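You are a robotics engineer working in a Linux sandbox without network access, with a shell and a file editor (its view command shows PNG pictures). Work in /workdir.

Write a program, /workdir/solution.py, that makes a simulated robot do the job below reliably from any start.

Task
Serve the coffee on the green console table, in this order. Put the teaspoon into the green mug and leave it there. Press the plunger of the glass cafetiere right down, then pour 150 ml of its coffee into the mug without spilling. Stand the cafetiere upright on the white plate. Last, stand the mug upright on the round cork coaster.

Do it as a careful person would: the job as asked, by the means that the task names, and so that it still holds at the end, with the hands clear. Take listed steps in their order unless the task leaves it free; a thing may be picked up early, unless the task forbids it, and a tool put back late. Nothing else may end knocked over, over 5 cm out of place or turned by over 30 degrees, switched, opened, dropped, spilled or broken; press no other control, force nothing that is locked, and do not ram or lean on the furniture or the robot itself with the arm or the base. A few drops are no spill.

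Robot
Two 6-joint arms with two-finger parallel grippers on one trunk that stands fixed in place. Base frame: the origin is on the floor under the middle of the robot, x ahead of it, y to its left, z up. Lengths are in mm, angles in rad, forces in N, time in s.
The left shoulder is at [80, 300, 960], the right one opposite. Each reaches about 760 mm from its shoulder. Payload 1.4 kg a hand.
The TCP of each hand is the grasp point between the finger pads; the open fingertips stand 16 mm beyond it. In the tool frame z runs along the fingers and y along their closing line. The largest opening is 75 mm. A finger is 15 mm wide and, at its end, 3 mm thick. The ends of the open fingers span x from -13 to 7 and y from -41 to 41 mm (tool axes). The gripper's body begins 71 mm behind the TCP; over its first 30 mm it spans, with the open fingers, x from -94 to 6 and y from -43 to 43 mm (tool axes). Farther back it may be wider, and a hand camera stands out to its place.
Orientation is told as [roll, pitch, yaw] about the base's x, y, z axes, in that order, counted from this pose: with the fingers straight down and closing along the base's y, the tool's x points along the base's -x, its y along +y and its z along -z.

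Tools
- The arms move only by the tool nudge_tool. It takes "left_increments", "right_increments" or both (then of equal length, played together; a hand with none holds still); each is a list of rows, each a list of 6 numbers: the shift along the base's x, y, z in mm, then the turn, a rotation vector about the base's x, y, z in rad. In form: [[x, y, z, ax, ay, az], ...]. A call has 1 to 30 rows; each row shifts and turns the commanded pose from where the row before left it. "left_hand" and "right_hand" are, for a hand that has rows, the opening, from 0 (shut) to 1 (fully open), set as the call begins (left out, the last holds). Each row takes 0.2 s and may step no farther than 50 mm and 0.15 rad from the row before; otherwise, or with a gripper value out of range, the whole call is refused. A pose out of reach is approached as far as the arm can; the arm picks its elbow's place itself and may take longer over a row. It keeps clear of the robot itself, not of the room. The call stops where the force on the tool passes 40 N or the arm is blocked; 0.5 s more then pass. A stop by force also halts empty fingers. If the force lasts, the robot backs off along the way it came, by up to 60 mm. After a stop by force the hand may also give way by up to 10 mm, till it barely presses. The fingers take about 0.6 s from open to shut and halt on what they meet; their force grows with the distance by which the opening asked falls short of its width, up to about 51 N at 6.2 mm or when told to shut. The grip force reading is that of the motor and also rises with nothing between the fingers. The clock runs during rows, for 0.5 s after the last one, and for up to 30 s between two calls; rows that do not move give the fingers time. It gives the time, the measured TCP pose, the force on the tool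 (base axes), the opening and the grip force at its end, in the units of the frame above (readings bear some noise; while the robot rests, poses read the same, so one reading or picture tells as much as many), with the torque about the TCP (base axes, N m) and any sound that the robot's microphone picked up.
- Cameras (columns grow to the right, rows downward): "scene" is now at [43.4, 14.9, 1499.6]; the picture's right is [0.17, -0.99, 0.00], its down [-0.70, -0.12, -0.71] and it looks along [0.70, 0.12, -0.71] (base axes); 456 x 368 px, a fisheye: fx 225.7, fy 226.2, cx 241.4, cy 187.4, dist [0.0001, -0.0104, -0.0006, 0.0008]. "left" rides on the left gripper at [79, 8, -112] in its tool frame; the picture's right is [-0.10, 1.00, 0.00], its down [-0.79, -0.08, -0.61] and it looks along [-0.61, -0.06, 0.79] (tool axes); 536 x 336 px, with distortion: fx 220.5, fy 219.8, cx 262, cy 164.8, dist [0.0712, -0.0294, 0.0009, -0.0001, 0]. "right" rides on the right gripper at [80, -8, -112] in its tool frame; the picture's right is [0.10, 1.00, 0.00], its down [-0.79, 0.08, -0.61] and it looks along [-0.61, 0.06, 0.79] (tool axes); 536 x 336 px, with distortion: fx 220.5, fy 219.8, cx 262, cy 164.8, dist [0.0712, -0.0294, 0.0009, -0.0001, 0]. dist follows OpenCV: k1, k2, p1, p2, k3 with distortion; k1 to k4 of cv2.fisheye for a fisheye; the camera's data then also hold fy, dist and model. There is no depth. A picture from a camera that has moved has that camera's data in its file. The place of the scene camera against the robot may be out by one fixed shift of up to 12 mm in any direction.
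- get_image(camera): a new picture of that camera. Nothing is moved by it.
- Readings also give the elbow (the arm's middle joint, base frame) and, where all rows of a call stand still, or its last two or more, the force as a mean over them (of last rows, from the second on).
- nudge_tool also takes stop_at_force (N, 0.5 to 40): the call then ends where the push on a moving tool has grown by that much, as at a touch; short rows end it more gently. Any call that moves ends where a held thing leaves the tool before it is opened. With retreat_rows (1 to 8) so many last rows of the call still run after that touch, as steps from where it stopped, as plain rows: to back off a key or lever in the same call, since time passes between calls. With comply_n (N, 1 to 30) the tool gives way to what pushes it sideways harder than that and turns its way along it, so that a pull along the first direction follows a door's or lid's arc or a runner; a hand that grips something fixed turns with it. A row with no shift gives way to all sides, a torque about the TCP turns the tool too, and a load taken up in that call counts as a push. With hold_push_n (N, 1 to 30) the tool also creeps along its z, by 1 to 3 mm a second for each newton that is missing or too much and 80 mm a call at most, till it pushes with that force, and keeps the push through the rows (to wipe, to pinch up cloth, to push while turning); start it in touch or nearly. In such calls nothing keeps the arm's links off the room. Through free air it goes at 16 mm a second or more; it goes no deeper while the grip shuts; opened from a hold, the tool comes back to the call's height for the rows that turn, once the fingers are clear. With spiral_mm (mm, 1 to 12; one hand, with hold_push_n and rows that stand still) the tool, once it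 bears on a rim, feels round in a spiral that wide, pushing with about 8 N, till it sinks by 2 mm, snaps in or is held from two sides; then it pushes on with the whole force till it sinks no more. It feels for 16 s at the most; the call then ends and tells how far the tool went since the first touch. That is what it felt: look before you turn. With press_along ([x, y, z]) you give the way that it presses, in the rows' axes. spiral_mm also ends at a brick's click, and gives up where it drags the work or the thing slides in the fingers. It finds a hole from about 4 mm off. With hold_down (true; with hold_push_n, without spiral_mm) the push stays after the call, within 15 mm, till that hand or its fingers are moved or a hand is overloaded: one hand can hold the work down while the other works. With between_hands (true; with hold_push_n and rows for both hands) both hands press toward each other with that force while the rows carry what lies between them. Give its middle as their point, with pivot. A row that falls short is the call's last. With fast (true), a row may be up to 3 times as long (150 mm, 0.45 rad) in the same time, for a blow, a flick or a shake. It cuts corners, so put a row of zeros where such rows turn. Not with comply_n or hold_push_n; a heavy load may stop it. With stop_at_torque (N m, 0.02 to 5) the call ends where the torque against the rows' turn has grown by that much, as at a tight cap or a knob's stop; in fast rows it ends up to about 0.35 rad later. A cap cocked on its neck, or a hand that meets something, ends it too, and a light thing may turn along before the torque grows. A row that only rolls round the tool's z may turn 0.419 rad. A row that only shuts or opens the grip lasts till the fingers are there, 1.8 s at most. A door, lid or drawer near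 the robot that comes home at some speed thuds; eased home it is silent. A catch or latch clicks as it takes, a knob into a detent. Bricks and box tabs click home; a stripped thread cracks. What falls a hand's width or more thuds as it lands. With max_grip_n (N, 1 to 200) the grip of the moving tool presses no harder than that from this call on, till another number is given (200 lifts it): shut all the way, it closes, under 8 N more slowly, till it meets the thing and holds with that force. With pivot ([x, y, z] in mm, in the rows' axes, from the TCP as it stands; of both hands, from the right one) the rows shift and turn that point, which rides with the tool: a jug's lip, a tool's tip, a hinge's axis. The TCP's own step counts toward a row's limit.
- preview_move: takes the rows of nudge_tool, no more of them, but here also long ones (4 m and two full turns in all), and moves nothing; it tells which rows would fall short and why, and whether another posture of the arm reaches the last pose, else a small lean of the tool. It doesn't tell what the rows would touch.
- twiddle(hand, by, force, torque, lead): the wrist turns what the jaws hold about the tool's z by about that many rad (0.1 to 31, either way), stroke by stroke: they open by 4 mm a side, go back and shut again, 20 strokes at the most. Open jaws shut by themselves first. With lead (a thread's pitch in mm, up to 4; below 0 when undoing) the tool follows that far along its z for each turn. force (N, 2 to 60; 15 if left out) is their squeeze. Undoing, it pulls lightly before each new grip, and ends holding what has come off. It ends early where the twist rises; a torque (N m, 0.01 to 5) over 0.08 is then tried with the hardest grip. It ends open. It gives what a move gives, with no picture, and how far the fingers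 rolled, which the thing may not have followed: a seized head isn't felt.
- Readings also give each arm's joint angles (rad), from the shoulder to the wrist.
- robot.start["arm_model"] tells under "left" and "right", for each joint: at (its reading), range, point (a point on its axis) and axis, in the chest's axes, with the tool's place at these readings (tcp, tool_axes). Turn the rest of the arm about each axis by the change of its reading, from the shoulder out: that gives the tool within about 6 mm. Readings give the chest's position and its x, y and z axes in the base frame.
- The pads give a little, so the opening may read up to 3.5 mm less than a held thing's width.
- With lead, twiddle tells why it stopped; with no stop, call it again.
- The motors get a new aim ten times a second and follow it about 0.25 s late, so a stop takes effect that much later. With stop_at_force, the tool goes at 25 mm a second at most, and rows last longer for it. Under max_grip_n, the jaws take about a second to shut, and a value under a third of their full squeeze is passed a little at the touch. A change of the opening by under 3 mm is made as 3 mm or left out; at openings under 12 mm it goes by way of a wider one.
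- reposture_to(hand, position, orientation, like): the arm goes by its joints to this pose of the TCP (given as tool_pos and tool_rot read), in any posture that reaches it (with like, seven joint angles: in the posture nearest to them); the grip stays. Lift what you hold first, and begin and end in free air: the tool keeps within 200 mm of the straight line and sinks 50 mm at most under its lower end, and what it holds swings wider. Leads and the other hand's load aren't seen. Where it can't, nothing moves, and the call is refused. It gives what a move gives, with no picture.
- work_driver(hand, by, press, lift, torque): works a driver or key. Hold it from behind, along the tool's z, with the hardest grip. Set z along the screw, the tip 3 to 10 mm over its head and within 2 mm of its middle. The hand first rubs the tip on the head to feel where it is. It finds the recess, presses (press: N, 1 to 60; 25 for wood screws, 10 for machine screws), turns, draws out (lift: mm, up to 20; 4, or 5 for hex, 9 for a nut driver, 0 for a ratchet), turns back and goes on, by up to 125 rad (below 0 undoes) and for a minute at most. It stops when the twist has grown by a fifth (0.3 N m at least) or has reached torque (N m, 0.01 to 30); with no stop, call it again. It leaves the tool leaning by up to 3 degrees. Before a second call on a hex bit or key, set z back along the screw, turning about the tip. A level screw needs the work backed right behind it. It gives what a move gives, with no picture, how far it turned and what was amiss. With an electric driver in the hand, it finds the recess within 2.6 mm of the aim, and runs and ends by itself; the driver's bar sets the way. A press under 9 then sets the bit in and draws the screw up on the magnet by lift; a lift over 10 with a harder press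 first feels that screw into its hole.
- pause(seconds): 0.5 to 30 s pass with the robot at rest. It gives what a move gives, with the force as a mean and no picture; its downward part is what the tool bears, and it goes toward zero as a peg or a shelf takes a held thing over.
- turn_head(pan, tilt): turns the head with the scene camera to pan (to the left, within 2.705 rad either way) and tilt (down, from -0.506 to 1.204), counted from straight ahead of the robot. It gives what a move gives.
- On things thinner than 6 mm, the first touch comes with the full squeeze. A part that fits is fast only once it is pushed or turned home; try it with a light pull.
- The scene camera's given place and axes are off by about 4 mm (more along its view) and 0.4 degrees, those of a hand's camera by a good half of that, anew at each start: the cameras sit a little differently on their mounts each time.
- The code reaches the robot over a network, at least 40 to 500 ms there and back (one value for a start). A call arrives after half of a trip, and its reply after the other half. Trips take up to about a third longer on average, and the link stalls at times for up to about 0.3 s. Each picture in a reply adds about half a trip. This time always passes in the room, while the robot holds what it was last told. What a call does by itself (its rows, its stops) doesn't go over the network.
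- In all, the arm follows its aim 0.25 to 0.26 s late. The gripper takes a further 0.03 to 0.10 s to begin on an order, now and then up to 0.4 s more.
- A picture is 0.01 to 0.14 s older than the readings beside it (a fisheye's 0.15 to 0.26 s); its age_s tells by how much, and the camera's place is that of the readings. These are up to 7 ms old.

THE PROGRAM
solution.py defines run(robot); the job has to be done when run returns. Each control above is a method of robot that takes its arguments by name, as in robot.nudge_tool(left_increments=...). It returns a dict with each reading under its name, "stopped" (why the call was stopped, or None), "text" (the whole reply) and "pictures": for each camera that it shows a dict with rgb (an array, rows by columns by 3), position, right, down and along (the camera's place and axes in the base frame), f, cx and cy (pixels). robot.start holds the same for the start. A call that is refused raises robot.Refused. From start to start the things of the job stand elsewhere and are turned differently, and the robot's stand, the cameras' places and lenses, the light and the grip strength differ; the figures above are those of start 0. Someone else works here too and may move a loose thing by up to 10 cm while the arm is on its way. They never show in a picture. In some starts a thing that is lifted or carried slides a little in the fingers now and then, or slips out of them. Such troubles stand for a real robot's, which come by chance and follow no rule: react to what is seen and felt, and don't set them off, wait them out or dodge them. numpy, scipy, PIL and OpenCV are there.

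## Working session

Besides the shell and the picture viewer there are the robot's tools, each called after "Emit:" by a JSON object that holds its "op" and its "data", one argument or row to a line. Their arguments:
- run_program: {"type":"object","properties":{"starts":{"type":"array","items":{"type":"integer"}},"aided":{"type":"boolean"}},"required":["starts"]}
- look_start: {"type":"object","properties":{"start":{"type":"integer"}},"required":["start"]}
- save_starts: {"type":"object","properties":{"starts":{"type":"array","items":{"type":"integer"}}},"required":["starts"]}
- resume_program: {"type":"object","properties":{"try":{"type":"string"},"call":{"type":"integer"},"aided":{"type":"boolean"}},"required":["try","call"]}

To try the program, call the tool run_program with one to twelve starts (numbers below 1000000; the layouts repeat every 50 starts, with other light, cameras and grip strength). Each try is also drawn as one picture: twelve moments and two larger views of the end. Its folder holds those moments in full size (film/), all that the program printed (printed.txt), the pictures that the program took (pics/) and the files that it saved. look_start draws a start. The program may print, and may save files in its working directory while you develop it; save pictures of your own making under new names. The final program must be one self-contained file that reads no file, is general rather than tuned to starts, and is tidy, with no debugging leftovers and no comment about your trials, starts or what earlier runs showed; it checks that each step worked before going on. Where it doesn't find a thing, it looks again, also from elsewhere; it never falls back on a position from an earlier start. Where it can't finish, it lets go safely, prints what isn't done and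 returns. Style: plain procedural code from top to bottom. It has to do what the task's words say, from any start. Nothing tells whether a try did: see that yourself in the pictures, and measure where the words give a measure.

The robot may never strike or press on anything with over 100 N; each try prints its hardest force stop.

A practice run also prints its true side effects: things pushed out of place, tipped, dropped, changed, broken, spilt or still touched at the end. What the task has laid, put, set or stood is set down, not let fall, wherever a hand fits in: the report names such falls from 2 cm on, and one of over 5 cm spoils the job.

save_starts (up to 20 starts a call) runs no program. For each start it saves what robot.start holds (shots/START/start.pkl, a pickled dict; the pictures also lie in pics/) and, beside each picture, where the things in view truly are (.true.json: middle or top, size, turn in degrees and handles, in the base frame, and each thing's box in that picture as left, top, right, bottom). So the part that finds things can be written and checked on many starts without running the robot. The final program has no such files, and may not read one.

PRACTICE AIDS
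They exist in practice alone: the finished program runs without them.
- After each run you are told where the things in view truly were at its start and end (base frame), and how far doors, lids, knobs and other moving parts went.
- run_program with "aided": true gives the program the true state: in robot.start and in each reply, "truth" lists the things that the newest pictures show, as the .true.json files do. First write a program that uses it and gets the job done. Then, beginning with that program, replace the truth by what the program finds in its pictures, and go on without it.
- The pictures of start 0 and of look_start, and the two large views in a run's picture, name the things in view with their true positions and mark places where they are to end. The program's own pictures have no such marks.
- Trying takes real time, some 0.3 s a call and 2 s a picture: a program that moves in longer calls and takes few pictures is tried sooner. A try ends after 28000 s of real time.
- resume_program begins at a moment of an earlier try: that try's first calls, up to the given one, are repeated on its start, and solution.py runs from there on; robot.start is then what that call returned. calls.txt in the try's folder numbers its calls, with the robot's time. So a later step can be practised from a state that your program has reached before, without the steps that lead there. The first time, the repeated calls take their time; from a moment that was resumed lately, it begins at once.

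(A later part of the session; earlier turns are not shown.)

```bash
cd /workdir; cat src/p4.py
```

```text
# ---------------------------------------------------------------- looking

CAMERAS = ("scene", "left", "right")
PLATE_FLOOR = 6.0


def take(s, camera):
    return make_view(s, camera, s.robot.get_image(camera=camera)["pictures"][camera])


def floor_at(s, spot):
    """The height of what a thing would stand on at a spot."""
    return TABLE + sum(top for name, radius, top in (("plate", 60, PLATE_FLOOR), ("coaster", 40, 6.0))
                       if name in s.known and length(spot[:2] - s.x[SLOT[name]][:2]) < radius)


def frame_at(s, spot, lift=0.0):
    return np.r_[spot[:2], floor_at(s, spot) + lift], spin(UP * spot[2])


def thing_pose(s, name):
    return place(s, name), spin(UP * yaw(s, name))


def locate(s, views, name):
    """Search the whole table for a thing. A coaster that shows nowhere clearly may be under the mug, where it was."""
    s.known.discard(name)
    covered = name == "coaster" and "mug" in s.known and length((place(s, "mug") - place(s, name))[:2]) < 60
    spot = search(s, views, name, (540, 0), (220, 540))
    if support(s, views, name, spot) > ENOUGH_SUPPORT[name] * (1.4 if covered else 1):
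        s.x[SLOT[name]], s.base[name] = spot, floor_at(s, spot) if name in BODY else TABLE
        forget(s, name)
    elif not covered:
        return
    s.known.add(name)


def has_gone(s, views, name, share):
    """Whether these views show a thing's place, but only this share of the contrast that it had there before."""
    found = np.hstack([contrasts(s, view, name, outline(s, name), s.x[None, SLOT[name]]) for view in views])[0]
    before = np.hstack([s.seen[view.name, name] for view in views])
    shown = np.isfinite(found + before)
    enough = before[shown].sum() > max(3.0, 0.3 * np.nansum(s.seen["scene", name]))
    return enough and found[shown].sum() < share * before[shown].sum()


def find_clutter(s, view):
    """The x of the table's front edge, and tall cylinders for whatever else stands where its bare wood ends at the back."""
    camera, xs, ys = camera_pose(view, s.x), np.arange(280, 921, 5.0), np.arange(-680, 680, 5.0)
    points = np.stack(np.broadcast_arrays(xs, ys[:, None], TABLE), -1)
    wood = sample(view, WOOD, project(view, camera, points))
    table, other = wood > 0.5, wood < 0.5
    for x, y, radius, top, _ in (part for name in s.known for part in cylinders(name, s.x[SLOT[name]], s.knob)):
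        local, eye = points - [x, y, 0], camera[0] - [x, y, 0]
        table |= length(local[..., :2]) < radius + 10
        other &= ~table & ~behind_cylinder(local, eye, radius + 10, top + 10)
    front, (right, left) = np.argmax(table.mean(0) > 0.4), np.flatnonzero(table.sum(1) > 30)[[0, -1]]
    other = grey_opening(other, (7, 7))
    other[:, :front + 8] = other[:right + 4] = other[left - 3:] = False
    foot = np.where(other.any(1), xs[np.argmax(other, 1)], xs[-1])
    foot = grey_opening(foot, 101).reshape(-1, 8).min(1)        # it goes on where the things hide it
    if len(s.clutter):
        foot = np.minimum(foot, s.clutter[:, 0] - 35)
    return xs[front], np.array([(x + 35, y, 35, TABLE + 240, 0) for x, y in zip(foot, ys[4::8])])


def at_rest(s, hand):
    return length(true_pose(s, hand)[0] - rest_pose(hand)[0]) < 40


def rest(s, hand):
    if not at_rest(s, hand):
        travel(s, hand, rest_pose(hand), gap=0)


def survey(s):
    """With both hands out of the way, find the things that have been handled, have gone or are not known yet."""
    wanted = [name for name in THINGS if name != "spoon" or s.lean is None]
    for pan in (0.0, 0.25, -0.25):
        for hand in SIDE:
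            if pan > 0:
                travel(s, hand, peering_pose(hand))
            else:
                rest(s, hand)
        if pan != s.pan:
            s.reading, s.pan = s.robot.turn_head(pan=pan, tilt=0.8), pan
        s.views = views = [take(s, camera) for camera in CAMERAS]
        s.known -= {name for name in s.known if name in s.handled or (pan == 0 and has_gone(s, views, name, 0.7))}
        s.handled, lost = set(), [name for name in wanted if name not in s.known]
        for name in lost:
            if name in ("mug", "plate", "coaster"):     # plain to see, so they can first set the cameras right
                locate(s, views[:1], name)
        cov = s.cov
        for view in views:
            refine(s, view, sorted(s.known))
        s.cov = cov                                     # the same pictures are used again, and count once
        for name in lost:
            if name in ("mug", "pot", "spoon") or name not in s.known:
                locate(s, views, name)
        for view in views + s.first_views:
            refine(s, view, sorted(s.known))
        s.first_views = []
        for view, name in product(views, s.known):
            s.seen[view.name, name] = contrasts(s, view, name, outline(s, name), s.x[None, SLOT[name]])[0]
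        if s.known.issuperset(wanted):
            s.front, s.clutter = find_clutter(s, views[0])
            break
    for hand in SIDE:
        rest(s, hand)
    return s.known.issuperset(THINGS[:4])


def undisturbed(s):
    """Whether the cameras that have not moved since the survey still show the things where they were."""
    views = [take(s, camera) for camera in CAMERAS if camera == "scene" or at_rest(s, camera)]
    for name in sorted(s.known):
        found_again = length(place(s, name) - s.missed.get(name, 0)) < 10       # so it was only hidden, as it may be now
        if has_gone(s, views, name, 0.4) and not found_again:
            s.missed[name] = place(s, name)
            return False
    return True


def has_moved(s, name):
    """Whether a thing clearly shows better somewhere near its place than there; if so, that becomes its place."""
    views, old = [take(s, camera) for camera in CAMERAS], s.x[SLOT[name]].copy()
    new = search(s, views, name, old, (115, 115))
    before, now = scores(s, views, name, outline(s, name), np.array([old, new]))
    if length((new - old)[:2]) < 15 or now < before + 3 or support(s, views, name, new) < ENOUGH_SUPPORT[name]:
        return False
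    s.x[SLOT[name]] = new
    forget(s, name)
    return True


def measure(s, view, name):
    """Set the estimate by a close picture of a thing. False if that does not show it where it was."""
    before = s.x, s.cov
    for joints, strictness in ((0.4 * DEG, 1.0), (1.8 * DEG, 1.4)):
        doubt(s, view.name, [joints] * 6)
        doubt(s, name, [2.5, 2.5, 3 * DEG])
        refine(s, view, sorted(s.known))
        if support(s, [view], name, s.x[SLOT[name]]) > strictness * ENOUGH_SUPPORT[name]:
            return True
        s.x, s.cov = before
    s.handled.add(name)
    return False


def bare_table(s, middle, radius):
    """Whether the last survey showed bare wood round a place, as far as the things let it be seen."""
    camera = camera_pose(s.views[0], s.x)
    points = np.r_[middle[:2], TABLE] + np.vstack([r * radius * toward(np.arange(12) * np.pi / 6) for r in (0.5, 1.0)])
    wood = sample(s.views[0], WOOD, project(s.views[0], camera, points))
    return np.mean(np.nan_to_num(wood) + hidden_by_others(s, None, points, camera[0]) > 0.5) > 0.85


def ease(hand, poses, solids, gap, room=15.0, load=(0.0, UP), other=None):
    """1 if the arm takes all these poses with joint range and room to spare, falling to 0 where either runs out."""
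    joints = [joints_for(hand, pose) for pose in poses]
    spare = min(joint_margin(q) for q in joints) / 0.2
    if spare > 0 and load[0]:
        spare = min(spare, 0.5 + min(joint_margin(q + sag(hand, q, *load)) for q in joints) / 0.1)
    if spare <= 0:
        return spare
    other = RESTING_ARM[other_hand(hand)] if other is None else other
    return min(1.0, spare, min(clearance(hand, q, solids, other, gap) for q in joints) / room)


def close_in(s, hand, name, grip, standoffs, gap):
    """Come up to a grip (in the thing's frame), measuring the thing from each standoff (a shift of that grip)."""
    for i, shift in enumerate(standoffs):
        pose = compose(thing_pose(s, name), shifted(grip, shift))
        stopped = slide(s, hand, pose, 15) if i else travel(s, hand, pose, gap)
        if stopped or not undisturbed(s) or not measure(s, take(s, hand), name):
            return False
    return True


def let_go(s, hand, gap, retreat):
    """Open the fingers and draw the hand back by a shift in the tool's axes."""
    arm = s.arm[hand]
    s.handled |= {s.held} - {None}
    s.held, arm.balls = None, NO_BALLS
    follow(s, hand, [arm.goal if pose_error(s, hand) < 25 else true_pose(s, hand)], [0.0])
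    set_fingers(s, hand, gap)
    slide(s, hand, shifted(arm.goal, arm.goal[1] @ retreat), 15)


# ---------------------------------------------------------------- looking into the mug

MUG_FLOOR, MUG_BORE = 8.0, 38.8


def peeping_pose(s, best_sight, other=None):
    """A pose in which the left hand, rolled on its side, has its camera look into the mug along about this bearing."""
    mug, solids, view, best = place(s, "mug"), obstacles(s), s.views[1], (-np.inf, None)
    rim = mug + circle(50, 100, GREEN, 12)[:, :3]
    for sight, out, pitch, rise in product(np.arange(-70, 21, 10) * DEG, (125, 145, 170), np.arange(18, 43, 6) * DEG, (1.6, 1.3)):
        axes = aim(sight - 31 * DEG, pitch, -np.pi / 2)
        pose = mug - out * toward(sight) + (65 + rise * out) * UP - axes @ s.mount["left"][0], axes
        merit = 2 * min(pitch, 0.6) + rise - abs(sight - best_sight) - out / 100
        if merit + 3 > best[0] and np.isfinite(sample(view, LIGHT, project(view, compose(pose, view.mount), rim))).all():
            spare = ease("left", [pose], solids, 0, 30, other=other)
            if spare > 0.2 and merit + 3 * spare > best[0]:
                best = (merit + 3 * spare, pose)
    return best[1]


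def mug_in_view(s, view):
    """The mug's origin as its rim shows in a close picture; None if that does not show."""
    shift, strength = find_part(s, view, "mug", rim_outline(48), thing_pose(s, "mug"), 4.0)
    return place(s, "mug") + shift if strength > 0.27 else None


def light_in_mug(s, view, mug, points):
    """The brightness at points in or over the mug (from its origin); NaN where its wall hides them."""
    camera = camera_pose(view, s.x)
    eye = camera[0] - mug
    at_rim = points + (eye - points) * np.maximum(100 - points[..., 2:], 0) / (eye[2] - points[..., 2:])
    shows = (points[..., 2] > 100) | (length(at_rim[..., :2]) < 38)
    return np.where(shows, sample(view, LIGHT, project(view, camera, mug + points)), np.nan)


def spoon_lean(s, view, mug):
    """The bearing at which the spoon's stem, a pale or dark streak, rests on the rim; None if there is no such streak."""
    leans, skews = np.arange(-180, 180, 3) * DEG, np.arange(-60, 61, 12) * DEG
    top, foot = (38 * toward(leans) + 103 * UP)[:, None, None], (-26 * toward(leans[:, None] + skews) + 10 * UP)[:, :, None]
    points = foot + (top - foot) * np.linspace(0.5, 1.17, 24)[:, None]
    across = np.cross(unit(top - foot), unit(camera_pose(view, s.x)[0] - mug - points))
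    light = np.stack([light_in_mug(s, view, mug, points + d * unit(across)) for d in (-7.5, -2, 0, 2, 7.5)])
    stem, beside = light[1:4].mean(0), light[[0, 4]]
    streak = np.clip(np.maximum(stem - beside.max(0), beside.min(0) - stem), -0.1, 0.3) * length(across)
    score = np.nan_to_num(streak).mean(2).max(1)
    return leans[np.argmax(score)] if score.max() > 0.13 else None


def coffee_in_mug(s, view, mug):
    """The ml in the mug, by the height at which its far inner wall turns from dark to pale."""
    heights = np.arange(MUG_FLOOR - 4, 85, 0.5)
    spokes = toward(bearing(mug - camera_pose(view, s.x)[0]) + np.linspace(-45, 45, 31) * DEG)
    light = np.ma.masked_invalid(light_in_mug(s, view, mug, MUG_BORE * spokes + heights[:, None, None] * UP))
    rises, shade = light[12:] - light[:-12], np.ma.median(light, 1).filled(0)
    rise = np.ma.median(rises, 1).filled(0) * (rises.count(1) > 10)
    peak = np.argmax(rise * (shade[:-12] < shade[-1] - 0.6))
    if rise[peak] < 0.3:
        return 0.0
    near = np.maximum(rise - 0.7 * rise[peak], 0) * (np.abs(np.arange(len(rise)) - peak) < 10)
    return np.pi * MUG_BORE ** 2 * (near @ heights[6:-6] / near.sum() - MUG_FLOOR) / 1000


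def peep(s, sight, other=None):
    """Look into the mug and note how full it is and how the spoon leans. Whether the mug shows."""
    pose = peeping_pose(s, sight, other)
    if pose is None or travel(s, "left", pose, 0):
        return False
    view = take(s, "left")
    mug = mug_in_view(s, view) if measure(s, view, "mug") else None
    if mug is None:
        return False
    lean, s.poured = spoon_lean(s, view, mug), coffee_in_mug(s, view, mug)
    if lean is not None:
        s.lean = lean - yaw(s, "mug")
    return True


# ---------------------------------------------------------------- the spoon

SPOON_GAP, DIP_DEPTH = 26.0, 112.0
SPOON_TIP = np.array([22.0, 0.0, 9.0])


def spoon_grip(flip, slant, cant, at_end):
    """A pinch on the stem, or on its very end; unflipped, the bowl is on the side of the hand's camera."""
    axes = spin(EX * cant) @ spin(EY * slant) @ spin(EX * np.pi) @ spin(UP * np.pi * flip)
    along = -101 if at_end else min(-86 + (abs(cant) + 0.4 * abs(slant)) / DEG, -64)        # the stem arches up to the bowl
    pinch = along * EX + 5 * abs(np.sin(slant)) * UP
    return pinch - axes @ [1, 0, 16], axes


def spoon_standoff(grip):
    return 30 * grip[1][:, 0] - 35 * grip[1][:, 2] + 15 * UP


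def pinch_ease(hand, frame, grip, solids):
    poses = [compose(frame, shifted(grip, shift)) for shift in (0 * UP, 25 * UP, spoon_standoff(grip))]
    return ease(hand, poses, solids, SPOON_GAP)


def spoon_grips(slants, cants, at_end=False):
    """(cost, hand, grip) for pinches with these slants and cants in degrees; the plain one is the safest."""
    return [((slant / 40) ** 2 + (cant / 16) ** 2, hand, spoon_grip(flip, slant * DEG, cant * DEG, at_end))
            for hand, flip, slant, cant in product(SIDE, (0, 1), slants, cants)]


def spoon_picks(s):
    """The (cost, hand, grip) that can take the spoon, the handiest first."""
    solids, frame, found = obstacles(s, ["spoon"]), thing_pose(s, "spoon"), []
    for cost, hand, grip in spoon_grips(range(-40, 41, 10), range(-18, 19, 6)):
        spare = pinch_ease(hand, frame, grip, solids)
        if spare > 0.15:
            found.append((cost + 1 - spare, hand, grip))
    return by_cost(found)


def spoon_dip(s, hand, grip):
    """(cost, pose): the tool pose that stands the spoon in the mug, leaning away from the robot or to its left."""
    mug, balls, best = place(s, "mug"), hand_balls(SPOON_GAP), (np.inf, None)
    solids, rim = obstacles(s, ["mug", "spoon"]), np.array(cylinders("mug", s.x[SLOT["mug"]]))
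    for lean, tilt, twirl in product(range(-60, 121, 15), (18, 11), range(0, 360, 15)):
        axes = spin(UP * lean * DEG) @ spin(EY * (90 + tilt) * DEG) @ spin(EX * twirl * DEG)
        tcp, tool = compose((mug - 10 * toward(lean * DEG) + 12 * UP - axes @ SPOON_TIP, axes), grip)
        cost = ((lean - 15) / 70) ** 2 + (18 - tilt) / 14
        if cost > best[0] or joint_margin(joints_for(hand, (tcp, tool))) < 0:
            continue
        lift = max(0, 3 - room_around(np.c_[tcp + balls[:, :3] @ tool.T, balls[:, 3]], rim))
        pose, cost = (tcp + lift * UP, tool), cost + (lift / 8) ** 2
        if lift < 14 and cost < best[0]:
            spare = ease(hand, [pose, shifted(pose, DIP_DEPTH * UP)], solids, SPOON_GAP)
            if spare > 0.15 and cost + 2 * (1 - spare) < best[0]:
                best = (cost + 2 * (1 - spare), pose)
    return best


def best_pick(s, picks):
    """(cost, hand, grip) of the pick after which the spoon goes into the mug most easily."""
    best = (np.inf, None, None)
    for cost, hand, grip in picks:
        if cost < best[0]:
            best = by_cost([best, (cost + spoon_dip(s, hand, grip)[0], hand, grip)])[0]
    return best


def best_relay(s, picks):
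    """(cost, hand, grip, frame): by which of these picks and where to lay the spoon, so that it is easy to take for the mug."""
    solids, now, spots = obstacles(s, ["spoon"]), s.x[SLOT["spoon"]], []
    dips = by_cost((cost + spoon_dip(s, hand, grip)[0], hand, grip) for cost, hand, grip in spoon_grips((-20, 0, 20), [0]))
    for x, y, angle in product(range(390, 661, 30), range(-300, 401, 35), np.arange(-180, 180, 20) * DEG):
        frame = (np.array([x, y, TABLE]), spin(UP * angle))
        along, outlook = frame[0] + np.outer([10, -30, -70, -110], frame[1][:, 0]), 9.0      # where no grip will do
        if room_around(np.c_[along, [30] * 4], solids) > 0:
            for cost, hand, grip in dips:
                spare = pinch_ease(hand, frame, grip, solids) if cost < outlook else 0
                outlook = min(outlook, cost + 2 * (1 - spare)) if spare > 0.3 else outlook
            spots.append((length(frame[0][:2] - now[:2]) / 300 + abs(wrap(angle - now[2])) / 5 + outlook, frame, along))
    best = (np.inf, None, None, None)
    for cost, frame, along in by_cost(spots):
        if picks and cost + picks[0][0] < best[0] and all(bare_table(s, point - 20 * EX, 40) for point in along):
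            for own, hand, grip in picks[:60]:
                if cost + own < best[0] and pinch_ease(hand, frame, grip, solids) > 0.3:
                    best = (cost + own, hand, grip, frame)
    return best


def holds_spoon(s, hand):
    if finger_gap(s, hand) > 0.5:
        return True
    let_go(s, hand, SPOON_GAP, -40 * UP)
    return False


def pinch_spoon(s, hand, grip):
    """Pinch the stem with the fingertips on the table. Whether they have it."""
    if not close_in(s, hand, "spoon", grip, [spoon_standoff(grip)], SPOON_GAP):
        return False
    pose = compose(thing_pose(s, "spoon"), grip)
    slide(s, hand, shifted(pose, 16 * UP), 15)
    settle(s, hand)
    slide(s, hand, shifted(pose, -10 * UP), 5)
    set_fingers(s, hand, 0)
    s.known.discard("spoon")
    along = np.outer([-110, -50, -25, 0], EX) + 7 * UP
    s.held, s.arm[hand].balls = "spoon", np.c_[(along - grip[0]) @ grip[1], [8, 10, 10, 22]]
    return holds_spoon(s, hand)


def pick_spoon(s, hand, grip):
    """Pinch the stem and lift it a little. Whether the hand has it."""
    if not pinch_spoon(s, hand, grip):
        return False
    slide(s, hand, shifted(compose(thing_pose(s, "spoon"), grip), 25 * UP), 10)
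    return holds_spoon(s, hand)


def draw_spoon(s):
    """Draw a spoon that lies too far off nearer along the table, by the end of its stem. False if no hand can."""
    solids, frame, plans = obstacles(s, ["spoon"]), thing_pose(s, "spoon"), []
    shifts = [-far * frame[1][:, 0] for far in range(0, 141, 20)]
    shifts = list(takewhile(lambda shift: shift[0] <= 0 and bare_table(s, frame[0] + shift - 150 * frame[1][:, 0], 20), shifts))
    for cost, hand, grip in spoon_grips(range(-50, 51, 10), range(-12, 13, 6), True):
        eases = list(takewhile(lambda spare: spare > 0.15, (pinch_ease(hand, shifted(frame, shift), grip, solids) for shift in shifts)))
        if len(eases) > 1:
            plans.append((cost + 1 - min(eases) - 0.2 * len(eases), (hand, grip, shifts[len(eases) - 1])))
    if not plans:
        return False
    hand, grip, shift = cheapest(plans)[1]
    if pinch_spoon(s, hand, grip):
        pose = compose(thing_pose(s, "spoon"), grip)
        follow(s, hand, [shifted(pose, -2 * UP)] + line(pose, shifted(pose, shift), 10))
        let_go(s, hand, SPOON_GAP, -50 * UP)
    return True


def lay_spoon(s, hand, grip, frame):
    """Lay the spoon that the hand holds down in a frame or, if the way there is barred, back where it lay."""
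    for pose in (compose(frame, grip), compose(thing_pose(s, "spoon"), grip)):
        stopped = travel(s, hand, shifted(pose, 30 * UP))
        if not holds_spoon(s, hand):
            return
        if not stopped:
            slide(s, hand, shifted(pose, -3 * UP), 8)
            break
    let_go(s, hand, SPOON_GAP, -50 * UP)


def dip_spoon(s, hand, grip):
    """Stand the spoon that the hand holds in the mug; if the hand cannot get there, lay the spoon down again."""
    for _ in range(3):
        pose = spoon_dip(s, hand, grip)[1]
        if pose is None:
            break
        stopped = travel(s, hand, shifted(pose, DIP_DEPTH * UP))
        if not holds_spoon(s, hand):
            return
        if not (has_moved(s, "mug") or stopped):
            slide(s, hand, pose, 12)
            settle(s, hand, 4)
            let_go(s, hand, SPOON_GAP, 15 * pose[1][2] - 70 * UP)
            return
    lay_spoon(s, hand, grip, best_relay(s, [(0.0, hand, grip)])[3] or thing_pose(s, "spoon"))


def spoon_into_mug(s):
    """One attempt at standing the spoon in the mug, or at laying it or moving the mug so that the next attempt can."""
    if "spoon" in s.known:
        picks = spoon_picks(s)
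        if not (picks and picks[0][0] < 1.2 + s.detours) and draw_spoon(s):
            return False
        cost, hand, grip = best_pick(s, picks)
        relay = best_relay(s, picks) if cost > 3.5 else (np.inf,)
        if relay[0] + 1.0 + s.detours < min(cost, 10.0):
            if pick_spoon(s, *relay[1:3]):
                s.detours += 1
                lay_spoon(s, *relay[1:])
            return False
        if cost > 5.0 + 3 * s.detours:
            s.detours, stem = s.detours + 1, place(s, "spoon") - 70 * toward(yaw(s, "spoon"))
            move_mug(s, best_mug_move(s, [(stem[0] - back, stem[1], 70, TABLE + 100, 0) for back in (0, 70)]))
            return False
        if not pick_spoon(s, hand, grip):
            return False
        dip_spoon(s, hand, grip)
        rest(s, "right")
    return any(peep(s, sight) and s.lean is not None for sight in (-20 * DEG, -60 * DEG))
```

```bash
cd /workdir; cat src/p5.py
```

```text
# ---------------------------------------------------------------- the plunger

KNOB_GAP = 52.0
KNOB_RETREAT = np.array([0.0, 0.0, -70.0])
POT_GAP = 41.0
POT_GRIP = (np.array([95.0, 11.0, 72.0]), aim(90 * DEG, 18 * DEG))      # from the side, one finger inside the handle
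POT_STANDOFFS = [np.array([0.0, -95.0, 20.0]), np.array([0.0, -45.0, 4.0])]
POT_LOAD = (8.7, (np.array([3.0, 0.0, 75.0]) - POT_GRIP[0]) @ POT_GRIP[1])


def knob_pose(s, height, heading, pitch):
    """The tool on the knob. Fingers that point upward to reach it come level as it sinks toward the lid."""
    return place(s, "pot") + (height + 2) * UP, aim(heading, max(pitch, (2 - 0.2 * (height - KNOB_DOWN)) * DEG))


def knob_ease(s, hand, heading, pitch, pot_yaw):
    """How easily the hand comes up to the knob this way and takes it down, with the cafetiere turned so."""
    middle = place(s, "pot")[:2]
    solids = np.vstack([obstacles(s, ["pot"]), cylinders("pot", np.r_[middle, pot_yaw])[3:], [*middle, 50, TABLE + 182, 0]])
    poses = [knob_pose(s, height, heading, pitch) for height in np.unique(np.linspace(s.knob, KNOB_DOWN, 3))]
    return ease(hand, poses + [shifted(poses[0], poses[0][1] @ KNOB_RETREAT)], solids, KNOB_GAP)


def knob_ways(s):
    """For each hand and pitch, a run of headings from which it might take the knob."""
    for hand, pitch in product(SIDE, np.array([16, 8, 24, 0, -10, -22]) * DEG):
        if pitch >= 0 or s.knob > KNOB_DOWN:
            yield hand, pitch, bearing(place(s, "pot") - shoulder(hand)) + np.arange(-70, 71, 10) * DEG


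def knob_height(s, views):
    heights = np.arange(KNOB_DOWN - 4, KNOB_UP + 5, 2.0)
    return heights[np.argmax([scores(s, views, "pot", knob_outline(h), s.x[None, SLOT["pot"]])[0] for h in heights])]


def take_knob(s, hand, heading, pitch):
    grip = compose(inverse(thing_pose(s, "pot")), knob_pose(s, s.knob, heading, pitch))
    if not close_in(s, hand, "pot", grip, [grip[1] @ KNOB_RETREAT], KNOB_GAP):
        return False
    slide(s, hand, knob_pose(s, s.knob, heading, pitch), 15)
    settle(s, hand)
    if 17 < set_fingers(s, hand, 0) < 30:
        return True
    s.handled.add("pot")
    let_go(s, hand, KNOB_GAP, KNOB_RETREAT)
    return False


def push_home(s, hand, heading, pitch):
    """Take the knob down, pushing harder step by step till it sinks no more. Gives how far it went."""
    arm, top = s.arm[hand], true_pose(s, hand)[0][2]
    poses = [knob_pose(s, height, heading, pitch) for height in np.linspace(s.knob, KNOB_DOWN, 21)[1:]]
    arm.centre, bottom = np.zeros(3), poses[-1]
    follow(s, hand, poses, -np.minimum(np.arange(len(poses)) + 1.0, 3.0))
    for push in np.arange(5.0, 24.0, 2.0):
        height = true_pose(s, hand)[0][2]
        stopped = follow(s, hand, [bottom] * 5, [0.5 - push] + [-push] * 4)
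        now = true_pose(s, hand)[0][2]
        if (stopped or height - now < 1.5) and now < bottom[0][2] + 10:
            break
    sunk = top - true_pose(s, hand)[0][2]
    follow(s, hand, [bottom] * 2, [arm.weight / 2, 0.0])
    return sunk


def press_plunger(s):
    """One attempt at pressing the plunger right down."""
    plans = [(knob_ease(s, hand, heading, pitch, yaw(s, "pot")) - 0.2 * abs(heading - headings.mean()), hand, heading, pitch)
             for hand, pitch, headings in knob_ways(s) for heading in headings]
    _, hand, heading, pitch = max(plans, key=lambda plan: plan[0])
    if not take_knob(s, hand, heading, pitch):
        return False
    s.knob = max(KNOB_DOWN, s.knob - push_home(s, hand, heading, pitch))
    let_go(s, hand, KNOB_GAP, KNOB_RETREAT)
    s.knob = knob_height(s, [take(s, hand)])
    if s.knob < KNOB_DOWN + 6:
        s.knob = KNOB_DOWN
    s.handled.add("pot")
    return s.knob == KNOB_DOWN


def pot_grip_ease(s, pot_yaw, spots=None):
    """How easily the right hand could take the cafetiere by its handle and lift it, were it turned so."""
    frame, solids = (place(s, "pot"), spin(UP * pot_yaw)), obstacles(s, ["pot"], spots)
    poses = [compose(frame, shifted(POT_GRIP, shift)) for shift in POT_STANDOFFS + [0 * UP]]
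    spare = min(ease("right", poses, solids, POT_GAP, 10), ease("right", [shifted(poses[-1], 25 * UP)], solids, 12, 10, POT_LOAD))
    return spare


def best_twist(s, spots=None):
    """(cost, angle): by how much the cafetiere should be turned on the spot so that its handle can be taken."""
    now, middle, solids, best = yaw(s, "pot"), place(s, "pot"), obstacles(s, ["pot"], spots), (np.inf, 0.0)
    spare = pot_grip_ease(s, now, spots)
    if spare > 0.5 and abs(wrap(now + 90 * DEG)) < 60 * DEG:
        return 1 - spare, 0.0

    def handle_room(angle):
        handle = np.array(cylinders("pot", np.r_[middle[:2], angle])[3:])
        return room_around(np.c_[handle[:, :2], handle[:, 4] + handle[:, 2] + middle[2] - TABLE, handle[:, 2]], solids)

    for goal, sense in product(np.arange(-140, -39, 10) * DEG, (1, -1)):
        angle, spare = sense * ((sense * (goal - now)) % (2 * np.pi)), pot_grip_ease(s, goal, spots)
        cost = 0.5 + abs(angle) / 4 + 2 * (1 - spare) + (goal + 95 * DEG) ** 2
        if spare > 0.1 and cost < best[0]:
            rooms = [handle_room(a) for a in now + np.linspace(0, angle, 2 + int(abs(angle) / 0.15))]
            if min(rooms) > min(6, rooms[0] - 2):
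                best = (cost, angle)
    return best


def twist_pot(s, angle):
    """Turn the cafetiere on the spot by its pressed knob, in one stroke toward this angle."""
    best = (-np.inf, None)
    for hand, pitch, headings in knob_ways(s):
        headings = headings[::int(np.sign(angle))]
        for i, first in enumerate(headings[:-1]):
            spare = 1.0
            for heading in headings[i:i + 9]:
                stroke = np.clip(heading - first, -abs(angle), abs(angle))
                spare = min(spare, knob_ease(s, hand, first + stroke, pitch, yaw(s, "pot") + stroke))
                if spare < 0.3:
                    break
                merit = abs(stroke) + 0.4 * spare - 0.1 * abs(first + stroke / 2 - headings.mean())
                if merit > best[0] and stroke:
                    best = (merit, (hand, pitch, first, stroke))
                if abs(stroke) >= abs(angle):
                    break
    if best[1] is None or not take_knob(s, best[1][0], best[1][2], best[1][1]):
        return False
    hand, pitch, first, stroke = best[1]
    slide(s, hand, knob_pose(s, KNOB_DOWN - 2, first + stroke, pitch), turn=0.07)
    s.x[SLOT["pot"]][2] += stroke
    let_go(s, hand, KNOB_GAP, KNOB_RETREAT)
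    s.handled.add("pot")
    return True


# ---------------------------------------------------------------- carrying

MUG_GAP = 36.0
MUG_RETREAT = np.array([-15.0, 0.0, -65.0])
LETTING_GO = {"mug": (MUG_GAP, MUG_RETREAT), "pot": (POT_GAP, POT_STANDOFFS[0] @ POT_GRIP[1])}
HELD_GAP = {"mug": (2.0, 12.0), "pot": (7.0, 17.0)}
DROOP = {"mug": 0.5, "pot": 0.045}      # how far a thing tips in the fingers, in rad per N m
LIFT = {"mug": 20.0, "pot": 26.0, "coaster": 22.0, "plate": 42.0}       # to carry a thing, or to bring it over one


def hold(s, hand, name, grip, load):
    """Note that a hand has gripped a thing, whose load (weight and centre) will tip it a little in the fingers."""
    arm, torque = s.arm[hand], load[0] * np.cross(UP, grip[1] @ load[1]) / 1000
    s.held, arm.home, arm.planned, (arm.load, arm.centre) = name, s.x[SLOT[name]].copy(), grip, load
    arm.grip, arm.squeeze = (grip[0], spin(-DROOP[name] * torque) @ grip[1]), s.reading[hand + "_gripper_force"]


def still_holds(s, hand):
    return HELD_GAP[s.held][0] < finger_gap(s, hand) < HELD_GAP[s.held][1]


def held_frame(s, hand):
    return compose(true_pose(s, hand), inverse(s.arm[hand].grip))


def check_grip(s, hand):
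    """See by the hand's camera how the held thing has turned or slid in the fingers, and allow for that at its foot."""
    arm, view, tcp = s.arm[hand], take(s, hand), true_pose(s, hand)[0]
    arm.grip = arm.planned[0], arm.grip[1]
    camera, (origin, axes) = camera_pose(view, s.x), held_frame(s, hand)

    def layout(step):
        turn = spin(6 * DEG * step[3:])
        return camera, [(tcp + 4.0 * step[:3] + turn @ (origin - tcp), turn @ axes)]

    step = fit(s, view, {s.held: outline(s, s.held)}, layout, 6)[0]
    arm.grip = shifted(arm.grip, np.clip((origin - layout(step)[1][0][0]) @ axes, -25, 25))


def haul(s, hand, frames):
    """Lead the held thing through frames, taking up its weight first. False if the arm did not follow or has lost it."""
    if not still_holds(s, hand):
        return False
    arm, weights = s.arm[hand], None
    poses = [compose(frame, arm.grip) for frame in frames]
    if not arm.weight:
        poses = [between_poses(arm.goal, poses[0], share) for share in (0.1, 0.25, 0.45, 0.7)] + poses
        weights = arm.load * np.minimum(np.arange(1, len(poses) + 1) / 4, 1)
    stopped = follow(s, hand, poses, weights)
    origin, axes = held_frame(s, hand)
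    s.x[SLOT[s.held]], s.base[s.held] = np.r_[origin[:2], bearing(axes[:, 1]) - np.pi / 2], origin[2]
    return not stopped and pose_error(s, hand) < 45 and still_holds(s, hand)


def low_way(s, hand, start, end, lift):
    """The frames of the roomiest way to take the held thing from spot to spot, just above the table; None if none is clear."""
    solids, other, best = obstacles(s, [s.held]), balls_now(s, other_hand(hand)), (-22.0, None)
    end = np.r_[end[:2], start[2] + wrap(end[2] - start[2])]
    aside = np.cross(UP, unit((end - start) * [1, 1, 0]))
    for offset, share in product((0, 40, -40, 80, -80, 120, -120, 170, -170), (0.5, 0.2, 0.8)):
        via = start + share * (end - start) + offset * aside
        if offset and not bare_table(s, via, 35):
            continue
        spots = resample(np.array([start, via, end]) * [1, 1, 150], 15) / [1, 1, 150]
        frames = [(np.r_[spot[:2], TABLE + lift], spin(UP * spot[2])) for spot in spots]
        rooms = np.array([min(room_beside(s.held, spot, lift - 10, solids),
                              room_around(other - [0, 0, lift, 0], np.array(cylinders(s.held, spot, s.knob))),
                              25 * ease(hand, [compose(frame, s.arm[hand].grip)], solids, 12, 25, other=other))
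                          for spot, frame in zip(spots, frames)])
        room = np.min(rooms - np.minimum(20, np.minimum(rooms[0], rooms[-1])))
        if room > best[0]:
            best = (room, frames)
        if room > -2:
            break
    return best[1]


def carry(s, hand, start, end, lift, first=()):
    """Take the held thing, after any first frames, from one spot to just above another. Whether it got there."""
    way = end is not None and low_way(s, hand, start, end, lift)
    frames = list(first) + (way or [])
    if not (frames and haul(s, hand, frames) and way):
        return False
    settle(s, hand, 3)
    return still_holds(s, hand)


def set_down(s, hand, spot):
    """Lower the held thing onto the spot below it and let that take its weight over."""
    if s.held == "mug":
        check_grip(s, hand)
    arm, frame = s.arm[hand], frame_at(s, spot)
    low, standing = compose(frame, arm.grip), compose(frame, (arm.grip[0], arm.planned[1]))
    above = shifted(low, max(8.0, arm.goal[0][2] - low[0][2] - 10) * UP)
    down, shares = line(arm.goal, above, 7) + line(above, low, 7), np.array([0.2, 0.4, 0.6, 0.8, 1.0, 1.0])
    poses = down + [between_poses(low, standing, share) for share in shares]
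    follow(s, hand, poses, [arm.weight] * len(down) + list(arm.weight * (1 - shares)))
    s.x[SLOT[s.held]], s.base[s.held], arm.weight = spot, frame[0][2], 0.0


def release(s, hand):
    """Let go of the held thing. If it is still in the air, stand it down first: here, or else where it came from."""
    arm, name = s.arm[hand], s.held
    if arm.weight and still_holds(s, hand):
        here = s.x[SLOT[name]].copy()
        if room_beside(name, here, 20 * (floor_at(s, here) > TABLE), obstacles(s, [name])) < 0:
            carry(s, hand, here, arm.home, LIFT["plate"])
        set_down(s, hand, s.x[SLOT[name]].copy())
    let_go(s, hand, *LETTING_GO[name])


def stand_on(s, hand, name, plan, start, first=()):
    """After any first frames, take the held thing from a spot to the plate or the coaster and stand it there."""
    for _ in range(3):
        spot = plan()
        if not carry(s, hand, start, spot, LIFT[name], first):
            break
        if not has_moved(s, name):
            set_down(s, hand, spot)
            break
        start, first = spot, ()
    release(s, hand)


# ---------------------------------------------------------------- moving the mug

def sticking_out(s):
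    """The bearings of the mug's handle and of the spoon's stem, in the mug's frame."""
    return np.array([0.0, s.lean or 0.0])


def mug_grips(s):
    """(cost, grip) for the pinches on the mug's rim with which the left hand can take it."""
    frame, solids, found = thing_pose(s, "mug"), obstacles(s, ["mug"]), []
    natural = bearing(frame[0] - shoulder("left")) - yaw(s, "mug")
    for offset, side, pitch in product(np.arange(-60, 61, 15) * DEG, (1, -1), np.array([48, 35, 60, 24]) * DEG):
        where = natural + offset + side * np.pi / 2
        grip = 40.5 * toward(where) + 92 * UP, aim(natural + offset, pitch)
        behind = wrap(sticking_out(s) - where) * side       # the fingers come in from this side
        crowded = np.max(ramp(np.abs(behind - 10 * DEG), 75 * DEG, 45 * DEG))
        poses = [compose(frame, shifted(grip, shift)) for shift in (0 * UP, grip[1] @ MUG_RETREAT)]
        spare = ease("left", poses, solids, MUG_GAP)
        if spare > 0.15 and crowded < 1:
            found.append((2 * crowded + 1 - spare + (offset / 2) ** 2 + abs(pitch - 48 * DEG), grip))
    return by_cost(found)


def mug_move_ease(s, grip, spot):
    """How easily the left hand could stand the mug at a spot with this grip."""
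    frame, solids = frame_at(s, spot), obstacles(s, ["mug", "coaster"])
    poses = [compose(frame, shifted(grip, shift)) for shift in (0 * UP, grip[1] @ MUG_RETREAT)]
    return min(ease("left", poses, solids, MUG_GAP), room_beside("mug", spot, 0, solids) / 15)


def lift_mug(s, grip):
    """Take the mug by its rim and lift it a little. Whether the left hand has it."""
    if not close_in(s, "left", "mug", grip, [grip[1] @ MUG_RETREAT + 15 * UP], MUG_GAP):
        return False
    origin, axes = frame = thing_pose(s, "mug")
    slide(s, "left", compose(frame, shifted(grip, -25 * grip[1][:, 2])), 15)
    settle(s, "left", 3.5)
    slide(s, "left", compose(frame, grip), 9)
    set_fingers(s, "left", 0)
    hold(s, "left", "mug", grip, (3.4 + 0.0098 * s.poured, (np.array([3.0, 0.0, 45.0]) - grip[0]) @ grip[1]))
    if haul(s, "left", [(np.r_[origin[:2], TABLE + LIFT["mug"]], axes)]):
        settle(s, "left", 5, 1)
        return True
    release(s, "left")
    return False


def best_mug_move(s, keep_off=()):
    """(cost, grip, spot) for standing the mug where it can be filled and lets the cafetiere be taken."""
    now, grips, solids, spots = s.x[SLOT["mug"]], mug_grips(s)[:16], np.vstack([obstacles(s, ["mug"]), *keep_off]), []
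    for x, y in product(range(400, 626, 25), range(-88, 361, 28)):
        if bare_table(s, np.array([x, y]), 62):
            for turn in np.arange(-90, 91, 30) * DEG:
                spot = np.array([x, y, now[2] + turn])
                room = room_beside("mug", spot, 0, solids)
                if room > 15 and length(spot - now) > 20:
                    spots.append((min(best_pour(s, spot)[0], 9.0) + length(spot[:2] - now[:2]) / 200 + 0.2 * abs(turn)
                                  + ramp(room, 45, 15), spot))
    best = (np.inf, None, None)
    for cost, spot in by_cost(spots)[:120]:
        if cost < best[0] - 0.5:
            cost_of_move, grip = cheapest((own + 4 * (1 - mug_move_ease(s, grip, spot)), grip) for own, grip in grips)
            if cost_of_move < 4 and cost + cost_of_move < best[0]:
                total = cost + cost_of_move + best_twist(s, {"mug": spot})[0]
                best = (total, grip, spot) if total < best[0] else best
    return best


def move_mug(s, move):
    _, grip, spot = move
    if grip and lift_mug(s, grip):
        if carry(s, "left", s.x[SLOT["mug"]], spot, LIFT["mug"]):
            set_down(s, "left", spot)
        release(s, "left")


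def coaster_spot(s, grip):
    """(cost, spot) for standing the mug on the coaster with this grip."""
    spots = {turn: np.r_[place(s, "coaster")[:2], yaw(s, "mug") + turn] for turn in np.arange(-90, 91, 15) * DEG}
    eases = {turn: mug_move_ease(s, grip, spot) for turn, spot in spots.items()}
    return cheapest((4 * (1 - eases[turn]) + 0.1 * abs(turn), spots[turn]) for turn in spots if eases[turn] > -0.2)


def mug_onto_coaster(s):
    """One attempt at standing the mug on the coaster, unless it stands there."""
    if length(place(s, "coaster")[:2] - place(s, "mug")[:2]) < 14:
        return True
    grip = cheapest((cost + coaster_spot(s, grip)[0], grip) for cost, grip in mug_grips(s))[1]
    if grip is None:
        move_mug(s, best_mug_move(s))
    elif lift_mug(s, grip):
        stand_on(s, "left", "coaster", lambda: coaster_spot(s, grip)[1], s.x[SLOT["mug"]].copy())
    return False
```

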